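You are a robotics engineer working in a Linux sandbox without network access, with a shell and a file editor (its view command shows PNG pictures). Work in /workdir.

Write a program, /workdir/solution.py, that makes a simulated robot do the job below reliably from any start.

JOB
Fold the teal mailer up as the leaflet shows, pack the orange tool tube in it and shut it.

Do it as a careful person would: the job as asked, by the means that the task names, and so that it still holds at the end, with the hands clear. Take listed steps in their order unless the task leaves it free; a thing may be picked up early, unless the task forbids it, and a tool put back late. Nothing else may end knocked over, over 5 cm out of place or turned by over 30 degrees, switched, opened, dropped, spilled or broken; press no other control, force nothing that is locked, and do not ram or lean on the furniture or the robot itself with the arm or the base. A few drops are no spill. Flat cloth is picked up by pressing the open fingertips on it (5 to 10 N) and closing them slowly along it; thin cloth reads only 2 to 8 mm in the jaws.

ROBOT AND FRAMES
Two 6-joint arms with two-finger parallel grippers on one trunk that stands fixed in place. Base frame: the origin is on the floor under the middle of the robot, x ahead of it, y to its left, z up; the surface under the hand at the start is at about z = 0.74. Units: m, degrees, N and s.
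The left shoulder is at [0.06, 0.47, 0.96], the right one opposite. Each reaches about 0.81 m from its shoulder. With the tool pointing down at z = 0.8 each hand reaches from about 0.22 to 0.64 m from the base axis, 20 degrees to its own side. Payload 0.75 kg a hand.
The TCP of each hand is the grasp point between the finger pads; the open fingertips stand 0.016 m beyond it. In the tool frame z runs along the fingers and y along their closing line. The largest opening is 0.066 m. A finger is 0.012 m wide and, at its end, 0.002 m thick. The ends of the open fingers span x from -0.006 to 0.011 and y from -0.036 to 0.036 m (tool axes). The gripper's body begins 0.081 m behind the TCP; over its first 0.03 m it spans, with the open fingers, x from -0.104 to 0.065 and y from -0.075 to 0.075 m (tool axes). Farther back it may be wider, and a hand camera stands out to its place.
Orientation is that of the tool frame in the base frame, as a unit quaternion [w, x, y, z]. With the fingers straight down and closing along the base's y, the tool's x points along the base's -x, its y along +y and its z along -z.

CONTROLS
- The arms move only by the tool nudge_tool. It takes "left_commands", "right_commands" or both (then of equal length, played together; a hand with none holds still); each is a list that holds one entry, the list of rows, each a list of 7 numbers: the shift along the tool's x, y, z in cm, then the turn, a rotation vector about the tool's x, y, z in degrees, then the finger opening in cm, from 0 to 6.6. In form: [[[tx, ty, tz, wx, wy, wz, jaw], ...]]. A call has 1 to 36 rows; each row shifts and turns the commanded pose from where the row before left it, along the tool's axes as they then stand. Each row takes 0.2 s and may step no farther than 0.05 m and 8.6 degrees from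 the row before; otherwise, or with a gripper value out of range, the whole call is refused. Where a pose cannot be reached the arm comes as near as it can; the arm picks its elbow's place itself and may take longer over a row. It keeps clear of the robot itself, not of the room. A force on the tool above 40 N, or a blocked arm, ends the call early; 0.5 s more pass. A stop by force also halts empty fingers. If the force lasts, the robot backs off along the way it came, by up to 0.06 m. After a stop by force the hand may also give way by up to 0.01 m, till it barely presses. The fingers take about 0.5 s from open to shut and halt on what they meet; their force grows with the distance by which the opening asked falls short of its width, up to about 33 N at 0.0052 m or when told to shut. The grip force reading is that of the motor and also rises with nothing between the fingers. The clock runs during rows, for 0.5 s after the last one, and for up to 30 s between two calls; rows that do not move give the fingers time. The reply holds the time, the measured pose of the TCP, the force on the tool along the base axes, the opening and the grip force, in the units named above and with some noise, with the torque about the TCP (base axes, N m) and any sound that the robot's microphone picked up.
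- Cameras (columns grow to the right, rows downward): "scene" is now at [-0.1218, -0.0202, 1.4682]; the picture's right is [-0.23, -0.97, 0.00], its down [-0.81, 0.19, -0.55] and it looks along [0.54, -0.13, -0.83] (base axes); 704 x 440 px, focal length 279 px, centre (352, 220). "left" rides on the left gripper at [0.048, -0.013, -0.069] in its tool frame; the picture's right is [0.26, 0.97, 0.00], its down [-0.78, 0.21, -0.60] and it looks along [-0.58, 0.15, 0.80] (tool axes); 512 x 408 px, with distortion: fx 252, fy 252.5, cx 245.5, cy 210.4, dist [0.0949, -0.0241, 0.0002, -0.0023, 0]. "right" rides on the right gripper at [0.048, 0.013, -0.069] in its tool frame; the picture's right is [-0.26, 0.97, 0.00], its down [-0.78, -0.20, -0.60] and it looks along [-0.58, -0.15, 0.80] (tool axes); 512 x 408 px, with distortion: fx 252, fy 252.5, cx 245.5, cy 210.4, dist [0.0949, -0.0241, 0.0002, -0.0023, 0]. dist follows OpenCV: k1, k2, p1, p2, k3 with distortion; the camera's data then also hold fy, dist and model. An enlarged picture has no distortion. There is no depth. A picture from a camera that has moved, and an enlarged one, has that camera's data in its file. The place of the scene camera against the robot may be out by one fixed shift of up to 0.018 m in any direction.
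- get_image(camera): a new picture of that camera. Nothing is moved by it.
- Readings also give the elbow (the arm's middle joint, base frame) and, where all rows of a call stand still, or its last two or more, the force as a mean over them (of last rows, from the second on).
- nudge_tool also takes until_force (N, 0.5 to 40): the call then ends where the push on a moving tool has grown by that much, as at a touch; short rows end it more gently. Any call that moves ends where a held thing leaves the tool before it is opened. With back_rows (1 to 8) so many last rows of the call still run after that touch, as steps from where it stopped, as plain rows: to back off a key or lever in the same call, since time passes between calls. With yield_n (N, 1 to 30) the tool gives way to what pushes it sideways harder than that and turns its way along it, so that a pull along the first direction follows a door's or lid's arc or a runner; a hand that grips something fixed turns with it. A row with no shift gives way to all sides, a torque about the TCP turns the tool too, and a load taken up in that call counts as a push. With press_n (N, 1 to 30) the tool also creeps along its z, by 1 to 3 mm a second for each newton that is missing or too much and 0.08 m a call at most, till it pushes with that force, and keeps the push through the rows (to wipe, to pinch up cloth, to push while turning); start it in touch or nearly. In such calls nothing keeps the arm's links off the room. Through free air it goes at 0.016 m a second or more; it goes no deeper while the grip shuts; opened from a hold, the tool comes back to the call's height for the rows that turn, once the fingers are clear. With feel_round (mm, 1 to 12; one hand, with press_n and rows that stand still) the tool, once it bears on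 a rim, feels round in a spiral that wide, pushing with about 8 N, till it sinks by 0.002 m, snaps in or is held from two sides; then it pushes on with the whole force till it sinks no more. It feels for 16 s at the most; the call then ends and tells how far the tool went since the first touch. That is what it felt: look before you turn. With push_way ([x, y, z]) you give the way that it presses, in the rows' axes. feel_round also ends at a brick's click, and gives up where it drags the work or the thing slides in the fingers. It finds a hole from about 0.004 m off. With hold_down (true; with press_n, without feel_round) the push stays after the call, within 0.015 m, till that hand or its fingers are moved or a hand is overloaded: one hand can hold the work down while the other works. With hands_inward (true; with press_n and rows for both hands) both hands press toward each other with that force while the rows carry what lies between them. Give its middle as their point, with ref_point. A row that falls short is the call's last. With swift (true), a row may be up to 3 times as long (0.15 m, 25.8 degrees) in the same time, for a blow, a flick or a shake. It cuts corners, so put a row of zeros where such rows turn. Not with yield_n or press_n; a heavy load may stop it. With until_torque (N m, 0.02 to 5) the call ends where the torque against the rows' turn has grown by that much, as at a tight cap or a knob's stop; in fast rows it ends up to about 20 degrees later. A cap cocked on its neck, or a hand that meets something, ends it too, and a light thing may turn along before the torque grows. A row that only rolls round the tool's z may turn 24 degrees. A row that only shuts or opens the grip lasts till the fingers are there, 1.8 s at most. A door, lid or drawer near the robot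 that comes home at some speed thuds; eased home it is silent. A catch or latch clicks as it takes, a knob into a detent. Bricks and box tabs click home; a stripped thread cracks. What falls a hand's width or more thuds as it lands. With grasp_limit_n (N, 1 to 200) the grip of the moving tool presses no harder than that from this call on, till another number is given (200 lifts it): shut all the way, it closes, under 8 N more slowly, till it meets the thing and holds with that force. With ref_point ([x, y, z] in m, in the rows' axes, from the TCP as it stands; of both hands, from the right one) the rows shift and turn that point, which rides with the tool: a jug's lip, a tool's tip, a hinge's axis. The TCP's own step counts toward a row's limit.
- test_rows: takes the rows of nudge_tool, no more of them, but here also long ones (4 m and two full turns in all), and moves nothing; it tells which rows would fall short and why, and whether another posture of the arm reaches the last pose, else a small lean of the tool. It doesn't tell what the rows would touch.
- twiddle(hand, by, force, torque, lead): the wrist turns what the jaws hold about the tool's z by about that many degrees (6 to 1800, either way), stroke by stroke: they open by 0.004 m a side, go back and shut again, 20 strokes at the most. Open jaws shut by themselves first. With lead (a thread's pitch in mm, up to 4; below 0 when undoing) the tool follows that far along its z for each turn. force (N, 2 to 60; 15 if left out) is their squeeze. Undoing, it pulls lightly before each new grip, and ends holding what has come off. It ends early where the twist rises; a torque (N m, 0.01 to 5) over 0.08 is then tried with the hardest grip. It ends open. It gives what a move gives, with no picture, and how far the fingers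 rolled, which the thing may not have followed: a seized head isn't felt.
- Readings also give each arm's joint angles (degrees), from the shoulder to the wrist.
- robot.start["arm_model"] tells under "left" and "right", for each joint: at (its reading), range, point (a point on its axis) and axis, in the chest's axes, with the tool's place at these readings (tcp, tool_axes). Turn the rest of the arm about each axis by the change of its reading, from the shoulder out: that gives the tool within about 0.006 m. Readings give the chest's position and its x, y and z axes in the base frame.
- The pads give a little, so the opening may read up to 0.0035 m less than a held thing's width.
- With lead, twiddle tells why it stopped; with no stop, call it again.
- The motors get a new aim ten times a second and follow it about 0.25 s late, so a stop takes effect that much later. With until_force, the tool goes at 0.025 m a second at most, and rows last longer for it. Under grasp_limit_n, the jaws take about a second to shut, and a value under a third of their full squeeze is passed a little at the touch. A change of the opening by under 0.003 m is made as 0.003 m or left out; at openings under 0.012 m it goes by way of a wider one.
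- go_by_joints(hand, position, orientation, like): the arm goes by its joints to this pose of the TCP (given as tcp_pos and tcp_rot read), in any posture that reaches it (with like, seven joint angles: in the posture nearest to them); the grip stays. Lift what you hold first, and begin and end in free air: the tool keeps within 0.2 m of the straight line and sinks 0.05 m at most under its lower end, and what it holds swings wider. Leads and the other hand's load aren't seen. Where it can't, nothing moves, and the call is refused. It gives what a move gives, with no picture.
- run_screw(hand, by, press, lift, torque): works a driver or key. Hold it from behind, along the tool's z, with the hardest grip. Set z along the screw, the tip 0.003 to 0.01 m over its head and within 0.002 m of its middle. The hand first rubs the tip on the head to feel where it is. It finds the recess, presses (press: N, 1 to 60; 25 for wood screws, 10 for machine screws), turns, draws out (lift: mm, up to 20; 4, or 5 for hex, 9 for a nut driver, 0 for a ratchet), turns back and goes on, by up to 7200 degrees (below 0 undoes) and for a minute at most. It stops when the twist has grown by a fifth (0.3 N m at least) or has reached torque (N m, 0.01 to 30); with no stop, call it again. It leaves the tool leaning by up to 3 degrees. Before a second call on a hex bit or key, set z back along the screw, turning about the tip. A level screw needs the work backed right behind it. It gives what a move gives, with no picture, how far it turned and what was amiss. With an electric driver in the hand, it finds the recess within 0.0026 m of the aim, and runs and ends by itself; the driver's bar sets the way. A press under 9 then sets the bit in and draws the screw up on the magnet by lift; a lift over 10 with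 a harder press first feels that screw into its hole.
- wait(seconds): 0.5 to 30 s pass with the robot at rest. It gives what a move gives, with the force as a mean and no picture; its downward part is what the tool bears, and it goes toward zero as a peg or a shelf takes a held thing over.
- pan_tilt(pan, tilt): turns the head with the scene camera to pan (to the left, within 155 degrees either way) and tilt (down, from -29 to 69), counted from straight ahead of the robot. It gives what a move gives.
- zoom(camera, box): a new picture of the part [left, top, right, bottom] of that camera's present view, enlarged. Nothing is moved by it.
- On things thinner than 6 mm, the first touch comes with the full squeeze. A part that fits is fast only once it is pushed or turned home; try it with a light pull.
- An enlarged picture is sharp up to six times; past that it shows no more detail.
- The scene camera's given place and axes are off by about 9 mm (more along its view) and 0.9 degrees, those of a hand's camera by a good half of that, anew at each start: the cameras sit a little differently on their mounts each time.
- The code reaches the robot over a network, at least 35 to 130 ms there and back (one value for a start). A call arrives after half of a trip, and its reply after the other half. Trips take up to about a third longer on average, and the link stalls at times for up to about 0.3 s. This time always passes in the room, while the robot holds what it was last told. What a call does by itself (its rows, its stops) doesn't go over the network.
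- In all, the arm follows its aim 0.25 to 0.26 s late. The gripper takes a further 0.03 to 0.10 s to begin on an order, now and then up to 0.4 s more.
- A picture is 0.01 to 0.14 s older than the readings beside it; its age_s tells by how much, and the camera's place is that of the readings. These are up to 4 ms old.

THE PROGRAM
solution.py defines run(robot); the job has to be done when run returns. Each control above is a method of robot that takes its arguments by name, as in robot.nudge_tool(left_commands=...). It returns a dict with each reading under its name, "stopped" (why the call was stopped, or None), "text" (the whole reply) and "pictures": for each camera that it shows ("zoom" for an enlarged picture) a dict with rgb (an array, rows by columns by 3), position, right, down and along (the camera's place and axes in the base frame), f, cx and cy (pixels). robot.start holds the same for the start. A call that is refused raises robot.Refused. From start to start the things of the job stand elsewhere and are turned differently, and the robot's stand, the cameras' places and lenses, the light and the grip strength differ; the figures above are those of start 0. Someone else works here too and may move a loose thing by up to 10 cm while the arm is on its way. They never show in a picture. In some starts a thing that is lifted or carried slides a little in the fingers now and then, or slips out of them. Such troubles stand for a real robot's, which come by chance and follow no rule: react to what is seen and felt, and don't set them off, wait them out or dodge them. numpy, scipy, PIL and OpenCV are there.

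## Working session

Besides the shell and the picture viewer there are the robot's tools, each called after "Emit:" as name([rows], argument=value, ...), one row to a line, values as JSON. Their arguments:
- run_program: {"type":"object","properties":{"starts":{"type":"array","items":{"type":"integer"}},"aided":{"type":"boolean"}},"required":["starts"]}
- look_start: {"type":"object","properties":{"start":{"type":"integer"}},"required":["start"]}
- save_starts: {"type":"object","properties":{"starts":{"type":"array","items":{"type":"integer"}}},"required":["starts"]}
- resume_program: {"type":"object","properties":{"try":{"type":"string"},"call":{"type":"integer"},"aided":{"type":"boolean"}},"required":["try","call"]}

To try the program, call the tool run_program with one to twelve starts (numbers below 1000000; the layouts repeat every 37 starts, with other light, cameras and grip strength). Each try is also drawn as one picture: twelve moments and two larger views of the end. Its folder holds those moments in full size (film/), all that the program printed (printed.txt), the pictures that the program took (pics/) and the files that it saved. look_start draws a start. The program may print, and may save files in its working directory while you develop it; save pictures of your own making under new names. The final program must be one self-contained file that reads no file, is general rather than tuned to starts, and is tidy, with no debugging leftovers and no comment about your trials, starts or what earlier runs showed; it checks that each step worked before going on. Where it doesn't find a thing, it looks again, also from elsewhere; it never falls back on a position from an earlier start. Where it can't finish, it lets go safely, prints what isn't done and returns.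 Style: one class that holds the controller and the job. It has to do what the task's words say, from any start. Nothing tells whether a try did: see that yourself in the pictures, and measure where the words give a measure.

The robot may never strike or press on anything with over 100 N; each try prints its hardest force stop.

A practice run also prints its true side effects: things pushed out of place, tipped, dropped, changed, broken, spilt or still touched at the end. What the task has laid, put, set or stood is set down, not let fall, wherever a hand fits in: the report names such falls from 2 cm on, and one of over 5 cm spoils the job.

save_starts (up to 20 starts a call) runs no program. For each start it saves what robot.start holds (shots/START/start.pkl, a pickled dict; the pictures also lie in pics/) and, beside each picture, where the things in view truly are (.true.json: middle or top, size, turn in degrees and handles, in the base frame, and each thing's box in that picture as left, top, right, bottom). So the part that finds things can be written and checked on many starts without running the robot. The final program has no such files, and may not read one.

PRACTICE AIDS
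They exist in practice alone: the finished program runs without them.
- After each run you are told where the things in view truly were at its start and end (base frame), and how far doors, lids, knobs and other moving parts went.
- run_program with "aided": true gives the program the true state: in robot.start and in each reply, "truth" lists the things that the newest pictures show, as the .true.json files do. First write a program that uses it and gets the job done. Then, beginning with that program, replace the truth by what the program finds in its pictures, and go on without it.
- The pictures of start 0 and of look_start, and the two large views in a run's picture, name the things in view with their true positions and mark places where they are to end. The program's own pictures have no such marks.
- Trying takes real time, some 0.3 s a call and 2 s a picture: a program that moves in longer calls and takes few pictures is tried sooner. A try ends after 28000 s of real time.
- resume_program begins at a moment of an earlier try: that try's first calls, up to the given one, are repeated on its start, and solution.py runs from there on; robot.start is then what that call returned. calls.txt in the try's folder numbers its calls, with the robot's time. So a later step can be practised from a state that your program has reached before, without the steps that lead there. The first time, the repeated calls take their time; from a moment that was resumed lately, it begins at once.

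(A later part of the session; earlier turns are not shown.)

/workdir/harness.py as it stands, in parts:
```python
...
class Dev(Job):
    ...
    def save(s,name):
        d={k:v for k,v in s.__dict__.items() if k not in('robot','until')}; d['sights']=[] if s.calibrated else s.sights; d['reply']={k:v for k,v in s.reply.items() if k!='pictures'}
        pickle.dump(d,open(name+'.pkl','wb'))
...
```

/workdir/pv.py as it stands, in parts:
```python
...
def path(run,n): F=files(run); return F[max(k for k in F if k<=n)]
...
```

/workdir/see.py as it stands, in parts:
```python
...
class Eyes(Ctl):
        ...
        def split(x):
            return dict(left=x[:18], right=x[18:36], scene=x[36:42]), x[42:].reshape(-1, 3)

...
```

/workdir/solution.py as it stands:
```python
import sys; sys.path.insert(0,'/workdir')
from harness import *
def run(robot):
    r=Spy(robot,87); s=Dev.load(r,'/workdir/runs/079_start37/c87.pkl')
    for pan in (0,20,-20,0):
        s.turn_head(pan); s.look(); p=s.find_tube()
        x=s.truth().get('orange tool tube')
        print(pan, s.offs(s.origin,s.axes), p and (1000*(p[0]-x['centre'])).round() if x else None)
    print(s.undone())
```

Emit:
resume_program(try="079_start37", call=87, aided=true)

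```text
start 37: the program ran to its end; ended at 154 s after 14 calls; force stops 0; side effects: none; picture: runs/080_start37/film.png
truly, at the start (base frame, m): teal mailer middle [0.336, -0.045, 0.741], turned -96.0 degrees; orange tool tube middle [0.52, 0.147, 0.753], turned -12.0 degrees; teal mailer inside top [0.34, -0.046, 0.743], turned -96.0 degrees; teal mailer right back ear middle [0.405, -0.168, 0.741], turned to 0.0 degrees (shut 90.0, open 0.0); teal mailer right wall top middle [0.32, -0.194, 0.741], turned to 0.0 degrees (shut 90.0, open 0.0); teal mailer right outer wall middle [0.323, -0.165, 0.741], turned to -0.0 degrees (shut 90.0, open 0.0); teal mailer right inner wall middle [0.317, -0.223, 0.741], turned to 0.0 degrees (shut 90.0, open 0.0); teal mailer left inner wall middle [0.355, 0.133, 0.741], turned to 0.0 degrees (shut 90.0, open 0.0); teal mailer left wall top middle [0.352, 0.104, 0.741], turned to 0.0 degrees (shut 90.0, open 0.0); teal mailer right lid wing middle [0.49, -0.164, 0.741], turned to 0.0 degrees (shut 90.0, open 0.0); teal mailer left outer wall middle [0.349, 0.074, 0.741], turned to -0.0 degrees (shut 90.0, open 0.0); teal mailer right front ear middle [0.242, -0.151, 0.741], turned to -0.0 degrees (shut 90.0, open 0.0); teal mailer left front ear middle [0.267, 0.077, 0.741], turned to -0.0 degrees (shut 90.0, open 0.0); teal mailer back wall middle [0.419, -0.054, 0.741], turned to -0.0 degrees (shut 90.0, open 0.0); teal mailer left back ear middle [0.429, 0.06, 0.741], turned to 0.0 degrees (shut 90.0, open 0.0); teal mailer lid middle [0.499, -0.063, 0.741], turned to -0.0 degrees (shut 90.0, open 0.0)
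truly, at the end (base frame, m): teal mailer middle [0.351, -0.001, 0.742], turned -90.0 degrees; orange tool tube middle [0.49, 0.408, 0.753], turned 18.0 degrees; teal mailer inside top [0.355, -0.001, 0.743], turned -90.0 degrees; teal mailer left inner wall middle [0.35, 0.178, 0.742], turned to -0.0 degrees (shut 90.0, open 0.0); teal mailer right inner wall middle [0.352, -0.18, 0.742], turned to -0.0 degrees (shut 90.0, open 0.0); teal mailer left back ear middle [0.432, 0.114, 0.742], turned to 0.0 degrees (shut 90.0, open 0.0); teal mailer left wall top middle [0.351, 0.149, 0.742], turned to 0.4 degrees (shut 90.0, open 0.0); teal mailer right back ear middle [0.433, -0.116, 0.742], turned to 0.1 degrees (shut 90.0, open 0.0); teal mailer right wall top middle [0.352, -0.151, 0.742], turned to 0.9 degrees (shut 90.0, open 0.0); teal mailer left outer wall middle [0.351, 0.119, 0.741], turned to -0.0 degrees (shut 90.0, open 0.0); teal mailer right outer wall middle [0.352, -0.121, 0.742], turned to -0.0 degrees (shut 90.0, open 0.0); teal mailer right lid wing middle [0.517, -0.102, 0.742], turned to 0.0 degrees (shut 90.0, open 0.0); teal mailer left lid wing middle [0.516, 0.101, 0.742], turned to 0.0 degrees (shut 90.0, open 0.0); teal mailer left front ear middle [0.269, 0.113, 0.742], turned to 0.0 degrees (shut 90.0, open 0.0); teal mailer right front ear middle [0.27, -0.116, 0.742], turned to 0.1 degrees (shut 90.0, open 0.0); red hose plug middle [0.385, -0.419, 0.747], turned 0.0 degrees
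truly, parts that move: teal mailer right back ear turns from 90 (shut) to 0 (open) degrees: 0 at the start, 0 to 0.1 on the way, 0.1 at the end; teal mailer right wall top turns from 90 (shut) to 0 (open) degrees: 0 at the start, 0 to 0.9 on the way, 0.9 at the end; teal mailer right outer wall turns from 90 (shut) to 0 (open) degrees: -0 at the start, -0.1 to -0 on the way, -0 at the end; teal mailer right inner wall turns from 90 (shut) to 0 (open) degrees: 0 at the start, 0 to 0 on the way, -0 at the end; teal mailer left inner wall turns from 90 (shut) to 0 (open) degrees: 0 at the start, 0 to 0 on the way, -0 at the end; teal mailer left wall top turns from 90 (shut) to 0 (open) degrees: 0 at the start, 0 to 0.4 on the way, 0.4 at the end; teal mailer right lid wing turns from 90 (shut) to 0 (open) degrees: 0 at the start, 0 to 0 on the way, 0 at the end; teal mailer left outer wall turns from 90 (shut) to 0 (open) degrees: -0 at the start, -0.1 to -0 on the way, -0 at the end
0  M[2 0 1] -0 t0 [ -1.   8. -13.]
20  M[0 2 1] -0 t0 [  2.   5. -13.]
-20  M[ 4 -4  1] -0 t0 [ -1.  11. -13.]
0  M[2 0 1] -0 t0 [ -1.   8. -13.]
['raising the end walls', 'folding the ears in', 'folding the side walls', 'folding the wings', 'packing the tube', 'shutting the lid']
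```

```bash
cd /workdir && python3 build.py && cp final.py solution.py && cp final.py final_v11.py
```

```text
1484 lines; longest 142
```

Emit:
run_program(starts=[20,21,22,23])

```text
start 20: the program ran to its end; ended at 950 s after 538 calls; force stops 0; side effects: none; picture: runs/081_start20/film.png
truly, at the start (base frame, m): teal mailer middle [0.337, -0.145, 0.741], turned -68.0 degrees; orange tool tube middle [0.509, 0.063, 0.753], turned 171.0 degrees; teal mailer inside top [0.341, -0.143, 0.743], turned -68.0 degrees; teal mailer right wall top middle [0.394, -0.283, 0.741], turned to 0.0 degrees (shut 90.0, open 0.0); teal mailer right inner wall middle [0.405, -0.31, 0.741], turned to 0.0 degrees (shut 90.0, open 0.0); teal mailer right back ear middle [0.456, -0.22, 0.741], turned to 0.0 degrees (shut 90.0, open 0.0); teal mailer right outer wall middle [0.383, -0.256, 0.741], turned to -0.0 degrees (shut 90.0, open 0.0); teal mailer right lid wing middle [0.529, -0.175, 0.741], turned to 0.0 degrees (shut 90.0, open 0.0); teal mailer right front ear middle [0.305, -0.282, 0.741], turned to -0.0 degrees (shut 90.0, open 0.0); teal mailer back wall middle [0.414, -0.113, 0.741], turned to -0.0 degrees (shut 90.0, open 0.0); drilled hub middle [0.389, 0.638, 0.754], turned -110.0 degrees; teal mailer lid middle [0.489, -0.082, 0.741], turned to -0.0 degrees (shut 90.0, open 0.0); teal mailer front wall middle [0.26, -0.176, 0.741], turned to 0.0 degrees (shut 90.0, open 0.0); pin block middle [0.428, 0.535, 0.752], turned -90.0 degrees; yellow hose plug middle [0.424, -0.489, 0.747], turned 0.0 degrees; red hose plug middle [0.334, -0.469, 0.747], turned 0.0 degrees
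truly, at the end (base frame, m): teal mailer middle [0.397, 0.007, 0.741], turned -89.0 degrees; orange tool tube middle [0.39, 0.008, 0.756], turned 91.0 degrees; teal mailer inside top [0.401, 0.007, 0.743], turned -89.0 degrees; teal mailer left wall top middle [0.395, 0.098, 0.794], turned to 92.7 degrees (shut 90.0, open 0.0); teal mailer right wall top middle [0.398, -0.083, 0.794], turned to 93.1 degrees (shut 90.0, open 0.0); teal mailer left back ear middle [0.426, 0.098, 0.766], turned to 89.5 degrees (shut 90.0, open 0.0); leaflet middle [0.734, -0.22, 0.873], turned -86.0 degrees; teal mailer left outer wall middle [0.395, 0.101, 0.768], turned to 89.5 degrees (shut 90.0, open 0.0); pin block middle [0.428, 0.535, 0.752], turned -90.0 degrees; teal mailer left inner wall middle [0.395, 0.094, 0.768], turned to 86.5 degrees (shut 90.0, open 0.0); teal mailer left lid wing middle [0.395, 0.087, 0.773], turned to 97.7 degrees (shut 90.0, open 0.0); teal mailer left front ear middle [0.363, 0.097, 0.767], turned to 89.5 degrees (shut 90.0, open 0.0); teal mailer right outer wall middle [0.398, -0.086, 0.768], turned to 89.5 degrees (shut 90.0, open 0.0); teal mailer right lid wing middle [0.398, -0.072, 0.773], turned to 98.1 degrees (shut 90.0, open 0.0); teal mailer right inner wall middle [0.398, -0.079, 0.768], turned to 86.1 degrees (shut 90.0, open 0.0); teal mailer right front ear middle [0.366, -0.083, 0.767], turned to 89.5 degrees (shut 90.0, open 0.0)
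truly, parts that move: teal mailer right wall top turns from 90 (shut) to 0 (open) degrees: 0 at the start, -0.3 to 99.4 on the way, 93.1 at the end; teal mailer right inner wall turns from 90 (shut) to 0 (open) degrees: 0 at the start, -0.3 to 113 on the way, 86.1 at the end; teal mailer right back ear turns from 90 (shut) to 0 (open) degrees: 0 at the start, -33.3 to 172 on the way, 89.5 at the end; teal mailer right outer wall turns from 90 (shut) to 0 (open) degrees: -0 at the start, -0.1 to 90.5 on the way, 89.5 at the end; teal mailer right lid wing turns from 90 (shut) to 0 (open) degrees: 0 at the start, -1.8 to 172 on the way, 98.1 at the end; teal mailer right front ear turns from 90 (shut) to 0 (open) degrees: -0 at the start, -40.9 to 172 on the way, 89.5 at the end; teal mailer back wall turns from 90 (shut) to 0 (open) degrees: -0 at the start, -0 to 149.4 on the way, 90.9 at the end; teal mailer lid turns from 90 (shut) to 0 (open) degrees: -0 at the start, -5.9 to 91.5 on the way, 91.4 at the end
The mailer is folded, packed and shut.

start 21: the program ran to its end; ended at 931 s after 539 calls; force stops 0; side effects: none; picture: runs/081_start21/film.png
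truly, at the start (base frame, m): teal mailer middle [0.329, 0.025, 0.741], turned -98.0 degrees; orange tool tube middle [0.523, 0.242, 0.753], turned -6.0 degrees; teal mailer inside top [0.333, 0.025, 0.743], turned -98.0 degrees; teal mailer right outer wall middle [0.311, -0.093, 0.741], turned to -0.0 degrees (shut 90.0, open 0.0); teal mailer right front ear middle [0.231, -0.076, 0.741], turned to -0.0 degrees (shut 90.0, open 0.0); teal mailer front wall middle [0.247, 0.038, 0.741], turned to 0.0 degrees (shut 90.0, open 0.0); teal mailer right wall top middle [0.307, -0.123, 0.741], turned to 0.0 degrees (shut 90.0, open 0.0); teal mailer right inner wall middle [0.303, -0.152, 0.741], turned to 0.0 degrees (shut 90.0, open 0.0); teal mailer right back ear middle [0.393, -0.1, 0.741], turned to 0.0 degrees (shut 90.0, open 0.0); teal mailer back wall middle [0.411, 0.013, 0.741], turned to -0.0 degrees (shut 90.0, open 0.0); teal mailer left inner wall middle [0.356, 0.203, 0.741], turned to 0.0 degrees (shut 90.0, open 0.0); teal mailer left front ear middle [0.265, 0.151, 0.741], turned to -0.0 degrees (shut 90.0, open 0.0); teal mailer left outer wall middle [0.347, 0.144, 0.741], turned to -0.0 degrees (shut 90.0, open 0.0); teal mailer right lid wing middle [0.478, -0.099, 0.741], turned to 0.0 degrees (shut 90.0, open 0.0); teal mailer left wall top middle [0.351, 0.174, 0.741], turned to 0.0 degrees (shut 90.0, open 0.0); teal mailer lid middle [0.492, 0.001, 0.741], turned to -0.0 degrees (shut 90.0, open 0.0)
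truly, at the end (base frame, m): teal mailer middle [0.397, 0.045, 0.741], turned -88.0 degrees; teal mailer inside top [0.401, 0.045, 0.743], turned -88.0 degrees; teal mailer left wall top middle [0.394, 0.135, 0.794], turned to 92.4 degrees (shut 90.0, open 0.0); yellow hose plug middle [0.475, -0.339, 0.747], turned 0.0 degrees; teal mailer left back ear middle [0.425, 0.136, 0.766], turned to 89.5 degrees (shut 90.0, open 0.0); blue hose plug middle [0.43, -0.344, 0.747], turned 0.0 degrees; teal mailer left outer wall middle [0.394, 0.139, 0.768], turned to 89.5 degrees (shut 90.0, open 0.0); teal mailer left lid wing middle [0.395, 0.125, 0.773], turned to 96.3 degrees (shut 90.0, open 0.0); teal mailer left inner wall middle [0.394, 0.132, 0.768], turned to 86.8 degrees (shut 90.0, open 0.0); red hose plug middle [0.385, -0.319, 0.747], turned 0.0 degrees; teal mailer left front ear middle [0.362, 0.134, 0.767], turned to 89.5 degrees (shut 90.0, open 0.0); teal mailer right wall top middle [0.4, -0.045, 0.794], turned to 93.3 degrees (shut 90.0, open 0.0); teal mailer lid middle [0.397, 0.045, 0.792], turned to 91.3 degrees (shut 90.0, open 0.0); teal mailer back wall middle [0.453, 0.047, 0.768], turned to 91.1 degrees (shut 90.0, open 0.0); teal mailer right outer wall middle [0.4, -0.048, 0.768], turned to 89.5 degrees (shut 90.0, open 0.0); green hose plug middle [0.34, -0.449, 0.747], turned 0.0 degrees
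truly, parts that move: teal mailer right outer wall turns from 90 (shut) to 0 (open) degrees: -0 at the start, -0.1 to 90.5 on the way, 89.5 at the end; teal mailer right front ear turns from 90 (shut) to 0 (open) degrees: -0 at the start, -43.9 to 172 on the way, 89.5 at the end; teal mailer front wall turns from 90 (shut) to 0 (open) degrees: 0 at the start, 0 to 152.3 on the way, 89.3 at the end; teal mailer right wall top turns from 90 (shut) to 0 (open) degrees: 0 at the start, -0.3 to 99.2 on the way, 93.3 at the end; teal mailer right inner wall turns from 90 (shut) to 0 (open) degrees: 0 at the start, -1 to 116.8 on the way, 85.9 at the end; teal mailer right back ear turns from 90 (shut) to 0 (open) degrees: 0 at the start, -30.1 to 172 on the way, 89.5 at the end; teal mailer back wall turns from 90 (shut) to 0 (open) degrees: -0 at the start, -0 to 148.6 on the way, 91.1 at the end; teal mailer left inner wall turns from 90 (shut) to 0 (open) degrees: 0 at the start, -0.1 to 115 on the way, 86.8 at the end
The mailer is folded, packed and shut.

start 22: the program ran to its end; ended at 1017 s after 575 calls; force stops 0; side effects: none; picture: runs/081_start22/film.png
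truly, at the start (base frame, m): teal mailer middle [0.307, 0.081, 0.741], turned -98.0 degrees; orange tool tube middle [0.518, 0.226, 0.753], turned -155.0 degrees; teal mailer inside top [0.311, 0.08, 0.743], turned -98.0 degrees; teal mailer right outer wall middle [0.29, -0.038, 0.741], turned to -0.0 degrees (shut 90.0, open 0.0); teal mailer right wall top middle [0.286, -0.068, 0.741], turned to 0.0 degrees (shut 90.0, open 0.0); teal mailer right front ear middle [0.21, -0.021, 0.741], turned to -0.0 degrees (shut 90.0, open 0.0); teal mailer right inner wall middle [0.282, -0.097, 0.741], turned to 0.0 degrees (shut 90.0, open 0.0); teal mailer right back ear middle [0.372, -0.045, 0.741], turned to 0.0 degrees (shut 90.0, open 0.0); teal mailer front wall middle [0.226, 0.093, 0.741], turned to 0.0 degrees (shut 90.0, open 0.0); teal mailer back wall middle [0.39, 0.069, 0.741], turned to -0.0 degrees (shut 90.0, open 0.0); teal mailer right lid wing middle [0.457, -0.043, 0.741], turned to 0.0 degrees (shut 90.0, open 0.0); teal mailer lid middle [0.47, 0.057, 0.741], turned to -0.0 degrees (shut 90.0, open 0.0); teal mailer left outer wall middle [0.325, 0.199, 0.741], turned to -0.0 degrees (shut 90.0, open 0.0); teal mailer left front ear middle [0.243, 0.206, 0.741], turned to -0.0 degrees (shut 90.0, open 0.0); teal mailer left back ear middle [0.405, 0.182, 0.741], turned to 0.0 degrees (shut 90.0, open 0.0); teal mailer left wall top middle [0.329, 0.229, 0.741], turned to 0.0 degrees (shut 90.0, open 0.0)
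truly, at the end (base frame, m): teal mailer middle [0.382, 0.034, 0.741], turned -90.0 degrees; orange tool tube middle [0.376, 0.033, 0.756], turned -89.0 degrees; teal mailer inside top [0.386, 0.034, 0.743], turned -90.0 degrees; teal mailer left wall top middle [0.381, 0.124, 0.794], turned to 92.9 degrees (shut 90.0, open 0.0); teal mailer left back ear middle [0.413, 0.124, 0.766], turned to 89.5 degrees (shut 90.0, open 0.0); teal mailer left outer wall middle [0.381, 0.128, 0.768], turned to 89.5 degrees (shut 90.0, open 0.0); teal mailer left inner wall middle [0.381, 0.12, 0.768], turned to 86.3 degrees (shut 90.0, open 0.0); teal mailer left lid wing middle [0.382, 0.113, 0.773], turned to 98.2 degrees (shut 90.0, open 0.0); yellow hose plug middle [0.424, -0.339, 0.747], turned 0.0 degrees; teal mailer left front ear middle [0.349, 0.124, 0.767], turned to 89.5 degrees (shut 90.0, open 0.0); blue hose plug middle [0.379, -0.344, 0.747], turned 0.0 degrees; red hose plug middle [0.334, -0.319, 0.747], turned 0.0 degrees; teal mailer lid middle [0.383, 0.034, 0.792], turned to 91.4 degrees (shut 90.0, open 0.0); teal mailer back wall middle [0.438, 0.034, 0.768], turned to 90.9 degrees (shut 90.0, open 0.0); teal mailer right wall top middle [0.382, -0.056, 0.794], turned to 91.1 degrees (shut 90.0, open 0.0); teal mailer right back ear middle [0.414, -0.056, 0.766], turned to 89.5 degrees (shut 90.0, open 0.0)
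truly, parts that move: teal mailer right outer wall turns from 90 (shut) to 0 (open) degrees: -0 at the start, -0.1 to 90.5 on the way, 89.5 at the end; teal mailer right wall top turns from 90 (shut) to 0 (open) degrees: 0 at the start, -0.3 to 99.3 on the way, 91.1 at the end; teal mailer right front ear turns from 90 (shut) to 0 (open) degrees: -0 at the start, -49.4 to 172 on the way, 89.5 at the end; teal mailer right inner wall turns from 90 (shut) to 0 (open) degrees: 0 at the start, -0.4 to 114.2 on the way, 88.1 at the end; teal mailer right back ear turns from 90 (shut) to 0 (open) degrees: 0 at the start, -31.1 to 172 on the way, 89.5 at the end; teal mailer front wall turns from 90 (shut) to 0 (open) degrees: 0 at the start, 0 to 153.8 on the way, 89.4 at the end; teal mailer back wall turns from 90 (shut) to 0 (open) degrees: -0 at the start, -0 to 148.8 on the way, 90.9 at the end; teal mailer right lid wing turns from 90 (shut) to 0 (open) degrees: 0 at the start, -3.4 to 172 on the way, 98.2 at the end
The mailer is folded, packed and shut.

start 23: the program ran to its end; ended at 1093 s after 619 calls; force stops 0; side effects: none; picture: runs/081_start23/film.png
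truly, at the start (base frame, m): teal mailer middle [0.386, -0.173, 0.741], turned -77.0 degrees; orange tool tube middle [0.546, 0.067, 0.753], turned -170.0 degrees; teal mailer inside top [0.389, -0.172, 0.743], turned -77.0 degrees; teal mailer left inner wall middle [0.344, 0.001, 0.741], turned to 0.0 degrees (shut 90.0, open 0.0); teal mailer left wall top middle [0.351, -0.028, 0.741], turned to 0.0 degrees (shut 90.0, open 0.0); teal mailer left outer wall middle [0.358, -0.057, 0.741], turned to -0.0 degrees (shut 90.0, open 0.0); teal mailer right wall top middle [0.421, -0.319, 0.741], turned to 0.0 degrees (shut 90.0, open 0.0); teal mailer right outer wall middle [0.414, -0.29, 0.741], turned to -0.0 degrees (shut 90.0, open 0.0); teal mailer right inner wall middle [0.427, -0.347, 0.741], turned to 0.0 degrees (shut 90.0, open 0.0); teal mailer left back ear middle [0.438, -0.043, 0.741], turned to 0.0 degrees (shut 90.0, open 0.0); teal mailer right back ear middle [0.492, -0.266, 0.741], turned to 0.0 degrees (shut 90.0, open 0.0); teal mailer left front ear middle [0.279, -0.081, 0.741], turned to -0.0 degrees (shut 90.0, open 0.0); teal mailer right front ear middle [0.333, -0.304, 0.741], turned to -0.0 degrees (shut 90.0, open 0.0); teal mailer right lid wing middle [0.57, -0.233, 0.741], turned to 0.0 degrees (shut 90.0, open 0.0); teal mailer left lid wing middle [0.523, -0.036, 0.741], turned to 0.0 degrees (shut 90.0, open 0.0); teal mailer back wall middle [0.466, -0.154, 0.741], turned to -0.0 degrees (shut 90.0, open 0.0)
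truly, at the end (base frame, m): teal mailer middle [0.388, -0.004, 0.741], turned -86.0 degrees; teal mailer inside top [0.392, -0.004, 0.743], turned -86.0 degrees; teal mailer right wall top middle [0.393, -0.094, 0.794], turned to 93.0 degrees (shut 90.0, open 0.0); teal mailer left wall top middle [0.382, 0.086, 0.794], turned to 92.5 degrees (shut 90.0, open 0.0); pin block middle [0.428, 0.535, 0.752], turned -90.0 degrees; teal mailer right outer wall middle [0.393, -0.097, 0.768], turned to 89.5 degrees (shut 90.0, open 0.0); teal mailer right lid wing middle [0.393, -0.083, 0.773], turned to 98.1 degrees (shut 90.0, open 0.0); teal mailer left back ear middle [0.413, 0.088, 0.766], turned to 89.5 degrees (shut 90.0, open 0.0); teal mailer right inner wall middle [0.393, -0.09, 0.768], turned to 86.3 degrees (shut 90.0, open 0.0); teal mailer left outer wall middle [0.382, 0.089, 0.768], turned to 89.5 degrees (shut 90.0, open 0.0); teal mailer right front ear middle [0.361, -0.096, 0.767], turned to 89.5 degrees (shut 90.0, open 0.0); teal mailer left inner wall middle [0.382, 0.082, 0.768], turned to 86.7 degrees (shut 90.0, open 0.0); teal mailer left lid wing middle [0.383, 0.075, 0.773], turned to 98.2 degrees (shut 90.0, open 0.0); teal mailer left front ear middle [0.35, 0.084, 0.767], turned to 89.5 degrees (shut 90.0, open 0.0); leaflet middle [0.764, -0.151, 0.873], turned -89.0 degrees; teal mailer lid middle [0.388, -0.004, 0.792], turned to 91.1 degrees (shut 90.0, open 0.0)
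truly, parts that move: teal mailer left inner wall turns from 90 (shut) to 0 (open) degrees: 0 at the start, 0 to 110.9 on the way, 86.7 at the end; teal mailer left wall top turns from 90 (shut) to 0 (open) degrees: 0 at the start, -0.7 to 99.2 on the way, 92.5 at the end; teal mailer left outer wall turns from 90 (shut) to 0 (open) degrees: -0 at the start, -0.1 to 90.5 on the way, 89.5 at the end; teal mailer right wall top turns from 90 (shut) to 0 (open) degrees: 0 at the start, -0.3 to 99.3 on the way, 93 at the end; teal mailer right outer wall turns from 90 (shut) to 0 (open) degrees: -0 at the start, -0.1 to 90.5 on the way, 89.5 at the end; teal mailer right inner wall turns from 90 (shut) to 0 (open) degrees: 0 at the start, -0.1 to 109 on the way, 86.3 at the end; teal mailer left back ear turns from 90 (shut) to 0 (open) degrees: 0 at the start, -37.7 to 172 on the way, 89.5 at the end; teal mailer right back ear turns from 90 (shut) to 0 (open) degrees: 0 at the start, -37.8 to 172 on the way, 89.5 at the end
While trying to pack the tube: the tube may have been moved
The mailer is folded, packed and shut.
```

View /workdir/runs/081_start21/film.png

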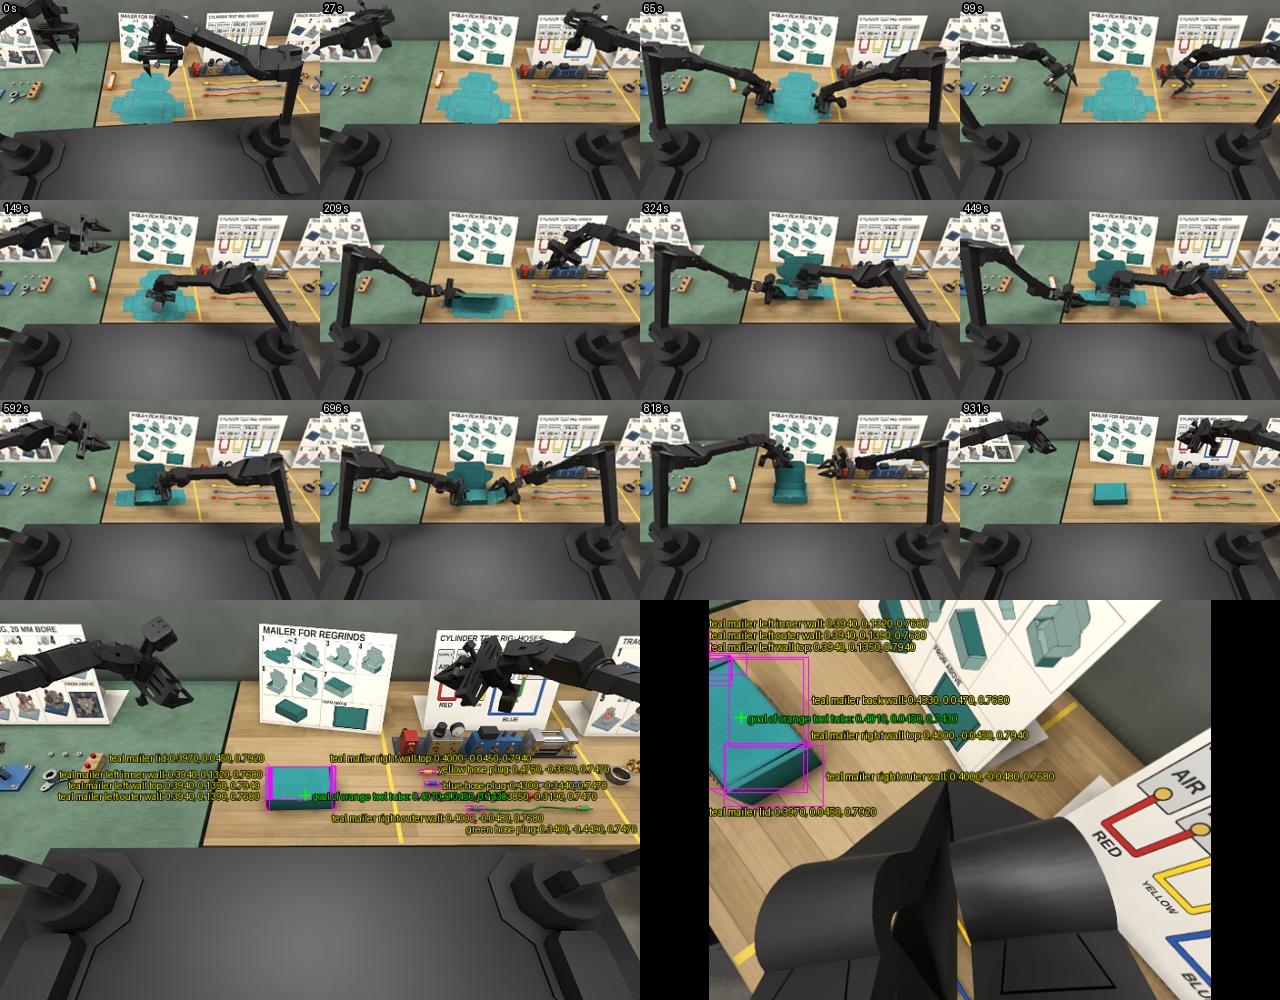

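View /workdir/runs/081_start23/film.png

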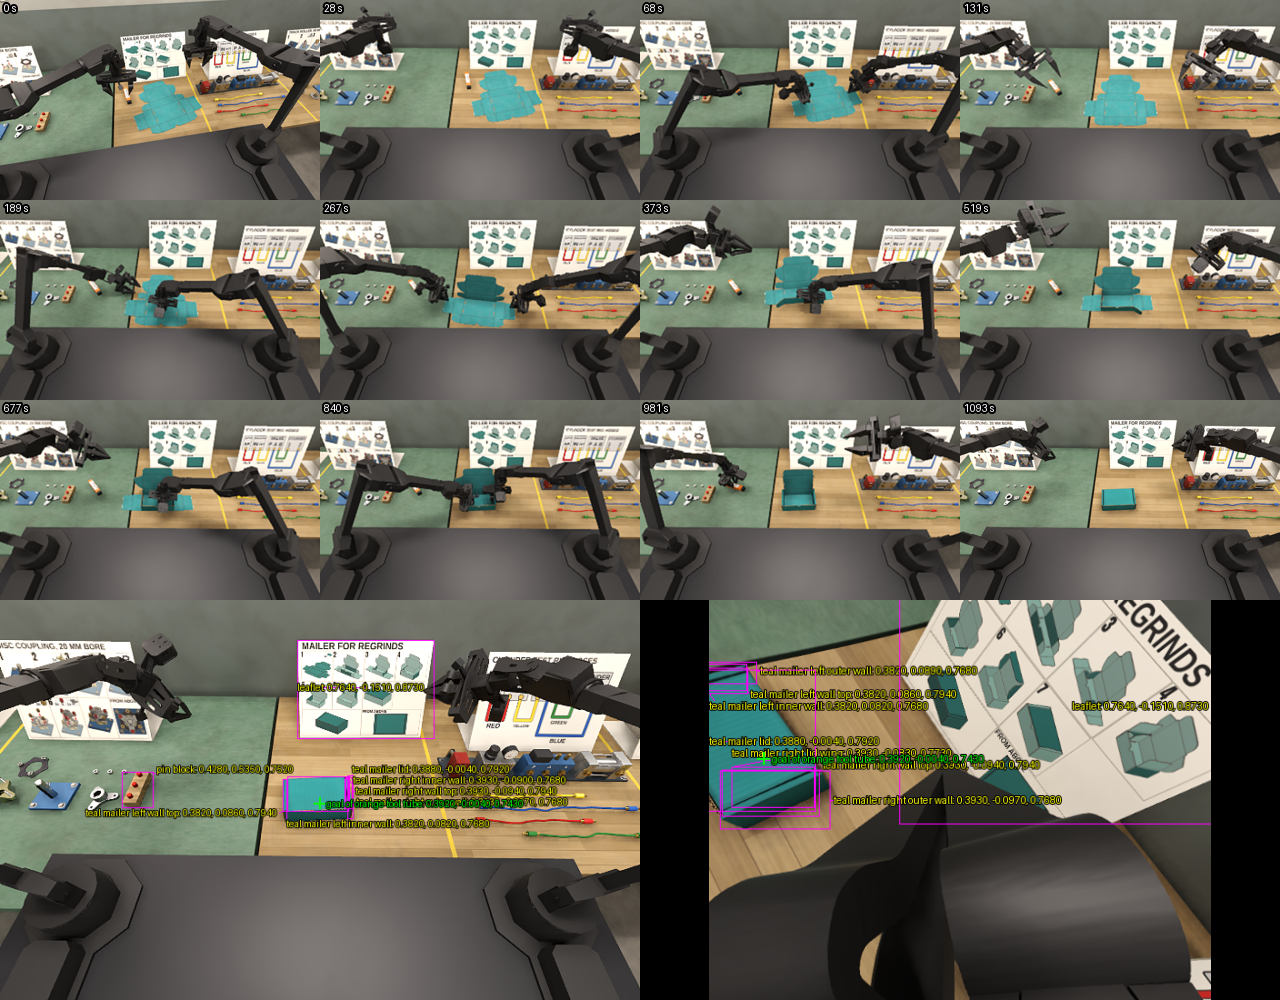

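```bash
cd /workdir; ls runs/081_start21; ls runs/081_start21/pics | tail -12; ls runs/081_start23/pics | tail -12; grep -c "click" runs/081_start2*/calls.txt; tail -3 runs/081_start21/calls.txt
```

```text
calls.txt
film
film.png
pics
printed.txt
solution.py
546_zoom.json
546_zoom.png
547_zoom.json
547_zoom.png
551_zoom.json
551_zoom.png
555_zoom.json
555_zoom.png
556_zoom.json
556_zoom.png
594_zoom.json
594_zoom.png
627_zoom.json
627_zoom.png
628_zoom.json
628_zoom.png
631_zoom.json
631_zoom.png
635_zoom.json
635_zoom.png
636_zoom.json
636_zoom.png
675_zoom.json
675_zoom.png
runs/081_start20/calls.txt:0
runs/081_start21/calls.txt:0
runs/081_start22/calls.txt:0
runs/081_start23/calls.txt:0
537 928.0 s nudge_tool
538 931.4 s nudge_tool
539 931.4 s zoom
```

```bash
cd /workdir && cat > endv.py <<'E'
"""endv.py RUN... : per start, the close-up before the lid step and the last one -> m.png"""
import sys,glob,os
from PIL import Image,ImageDraw
ds=[d for r in sys.argv[1:] for d in sorted(glob.glob(f'runs/{r}_start*'))]
W,H=400,250; M=Image.new('RGB',(W*len(ds),H*2))
for i,d in enumerate(ds):
    f=sorted(glob.glob(d+'/pics/*_zoom.png'),key=lambda p:int(os.path.basename(p).split('_')[0]))
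    for j,p in enumerate((f[-6],f[-1])):
        im=Image.open(p).convert('RGB').resize((W,H)); ImageDraw.Draw(im).text((3,3),d[5:]+' '+os.path.basename(p),fill='red'); M.paste(im,(W*i,H*j))
M.save('m.png')
E
python3 endv.py 081
```

```text
(no output)
```

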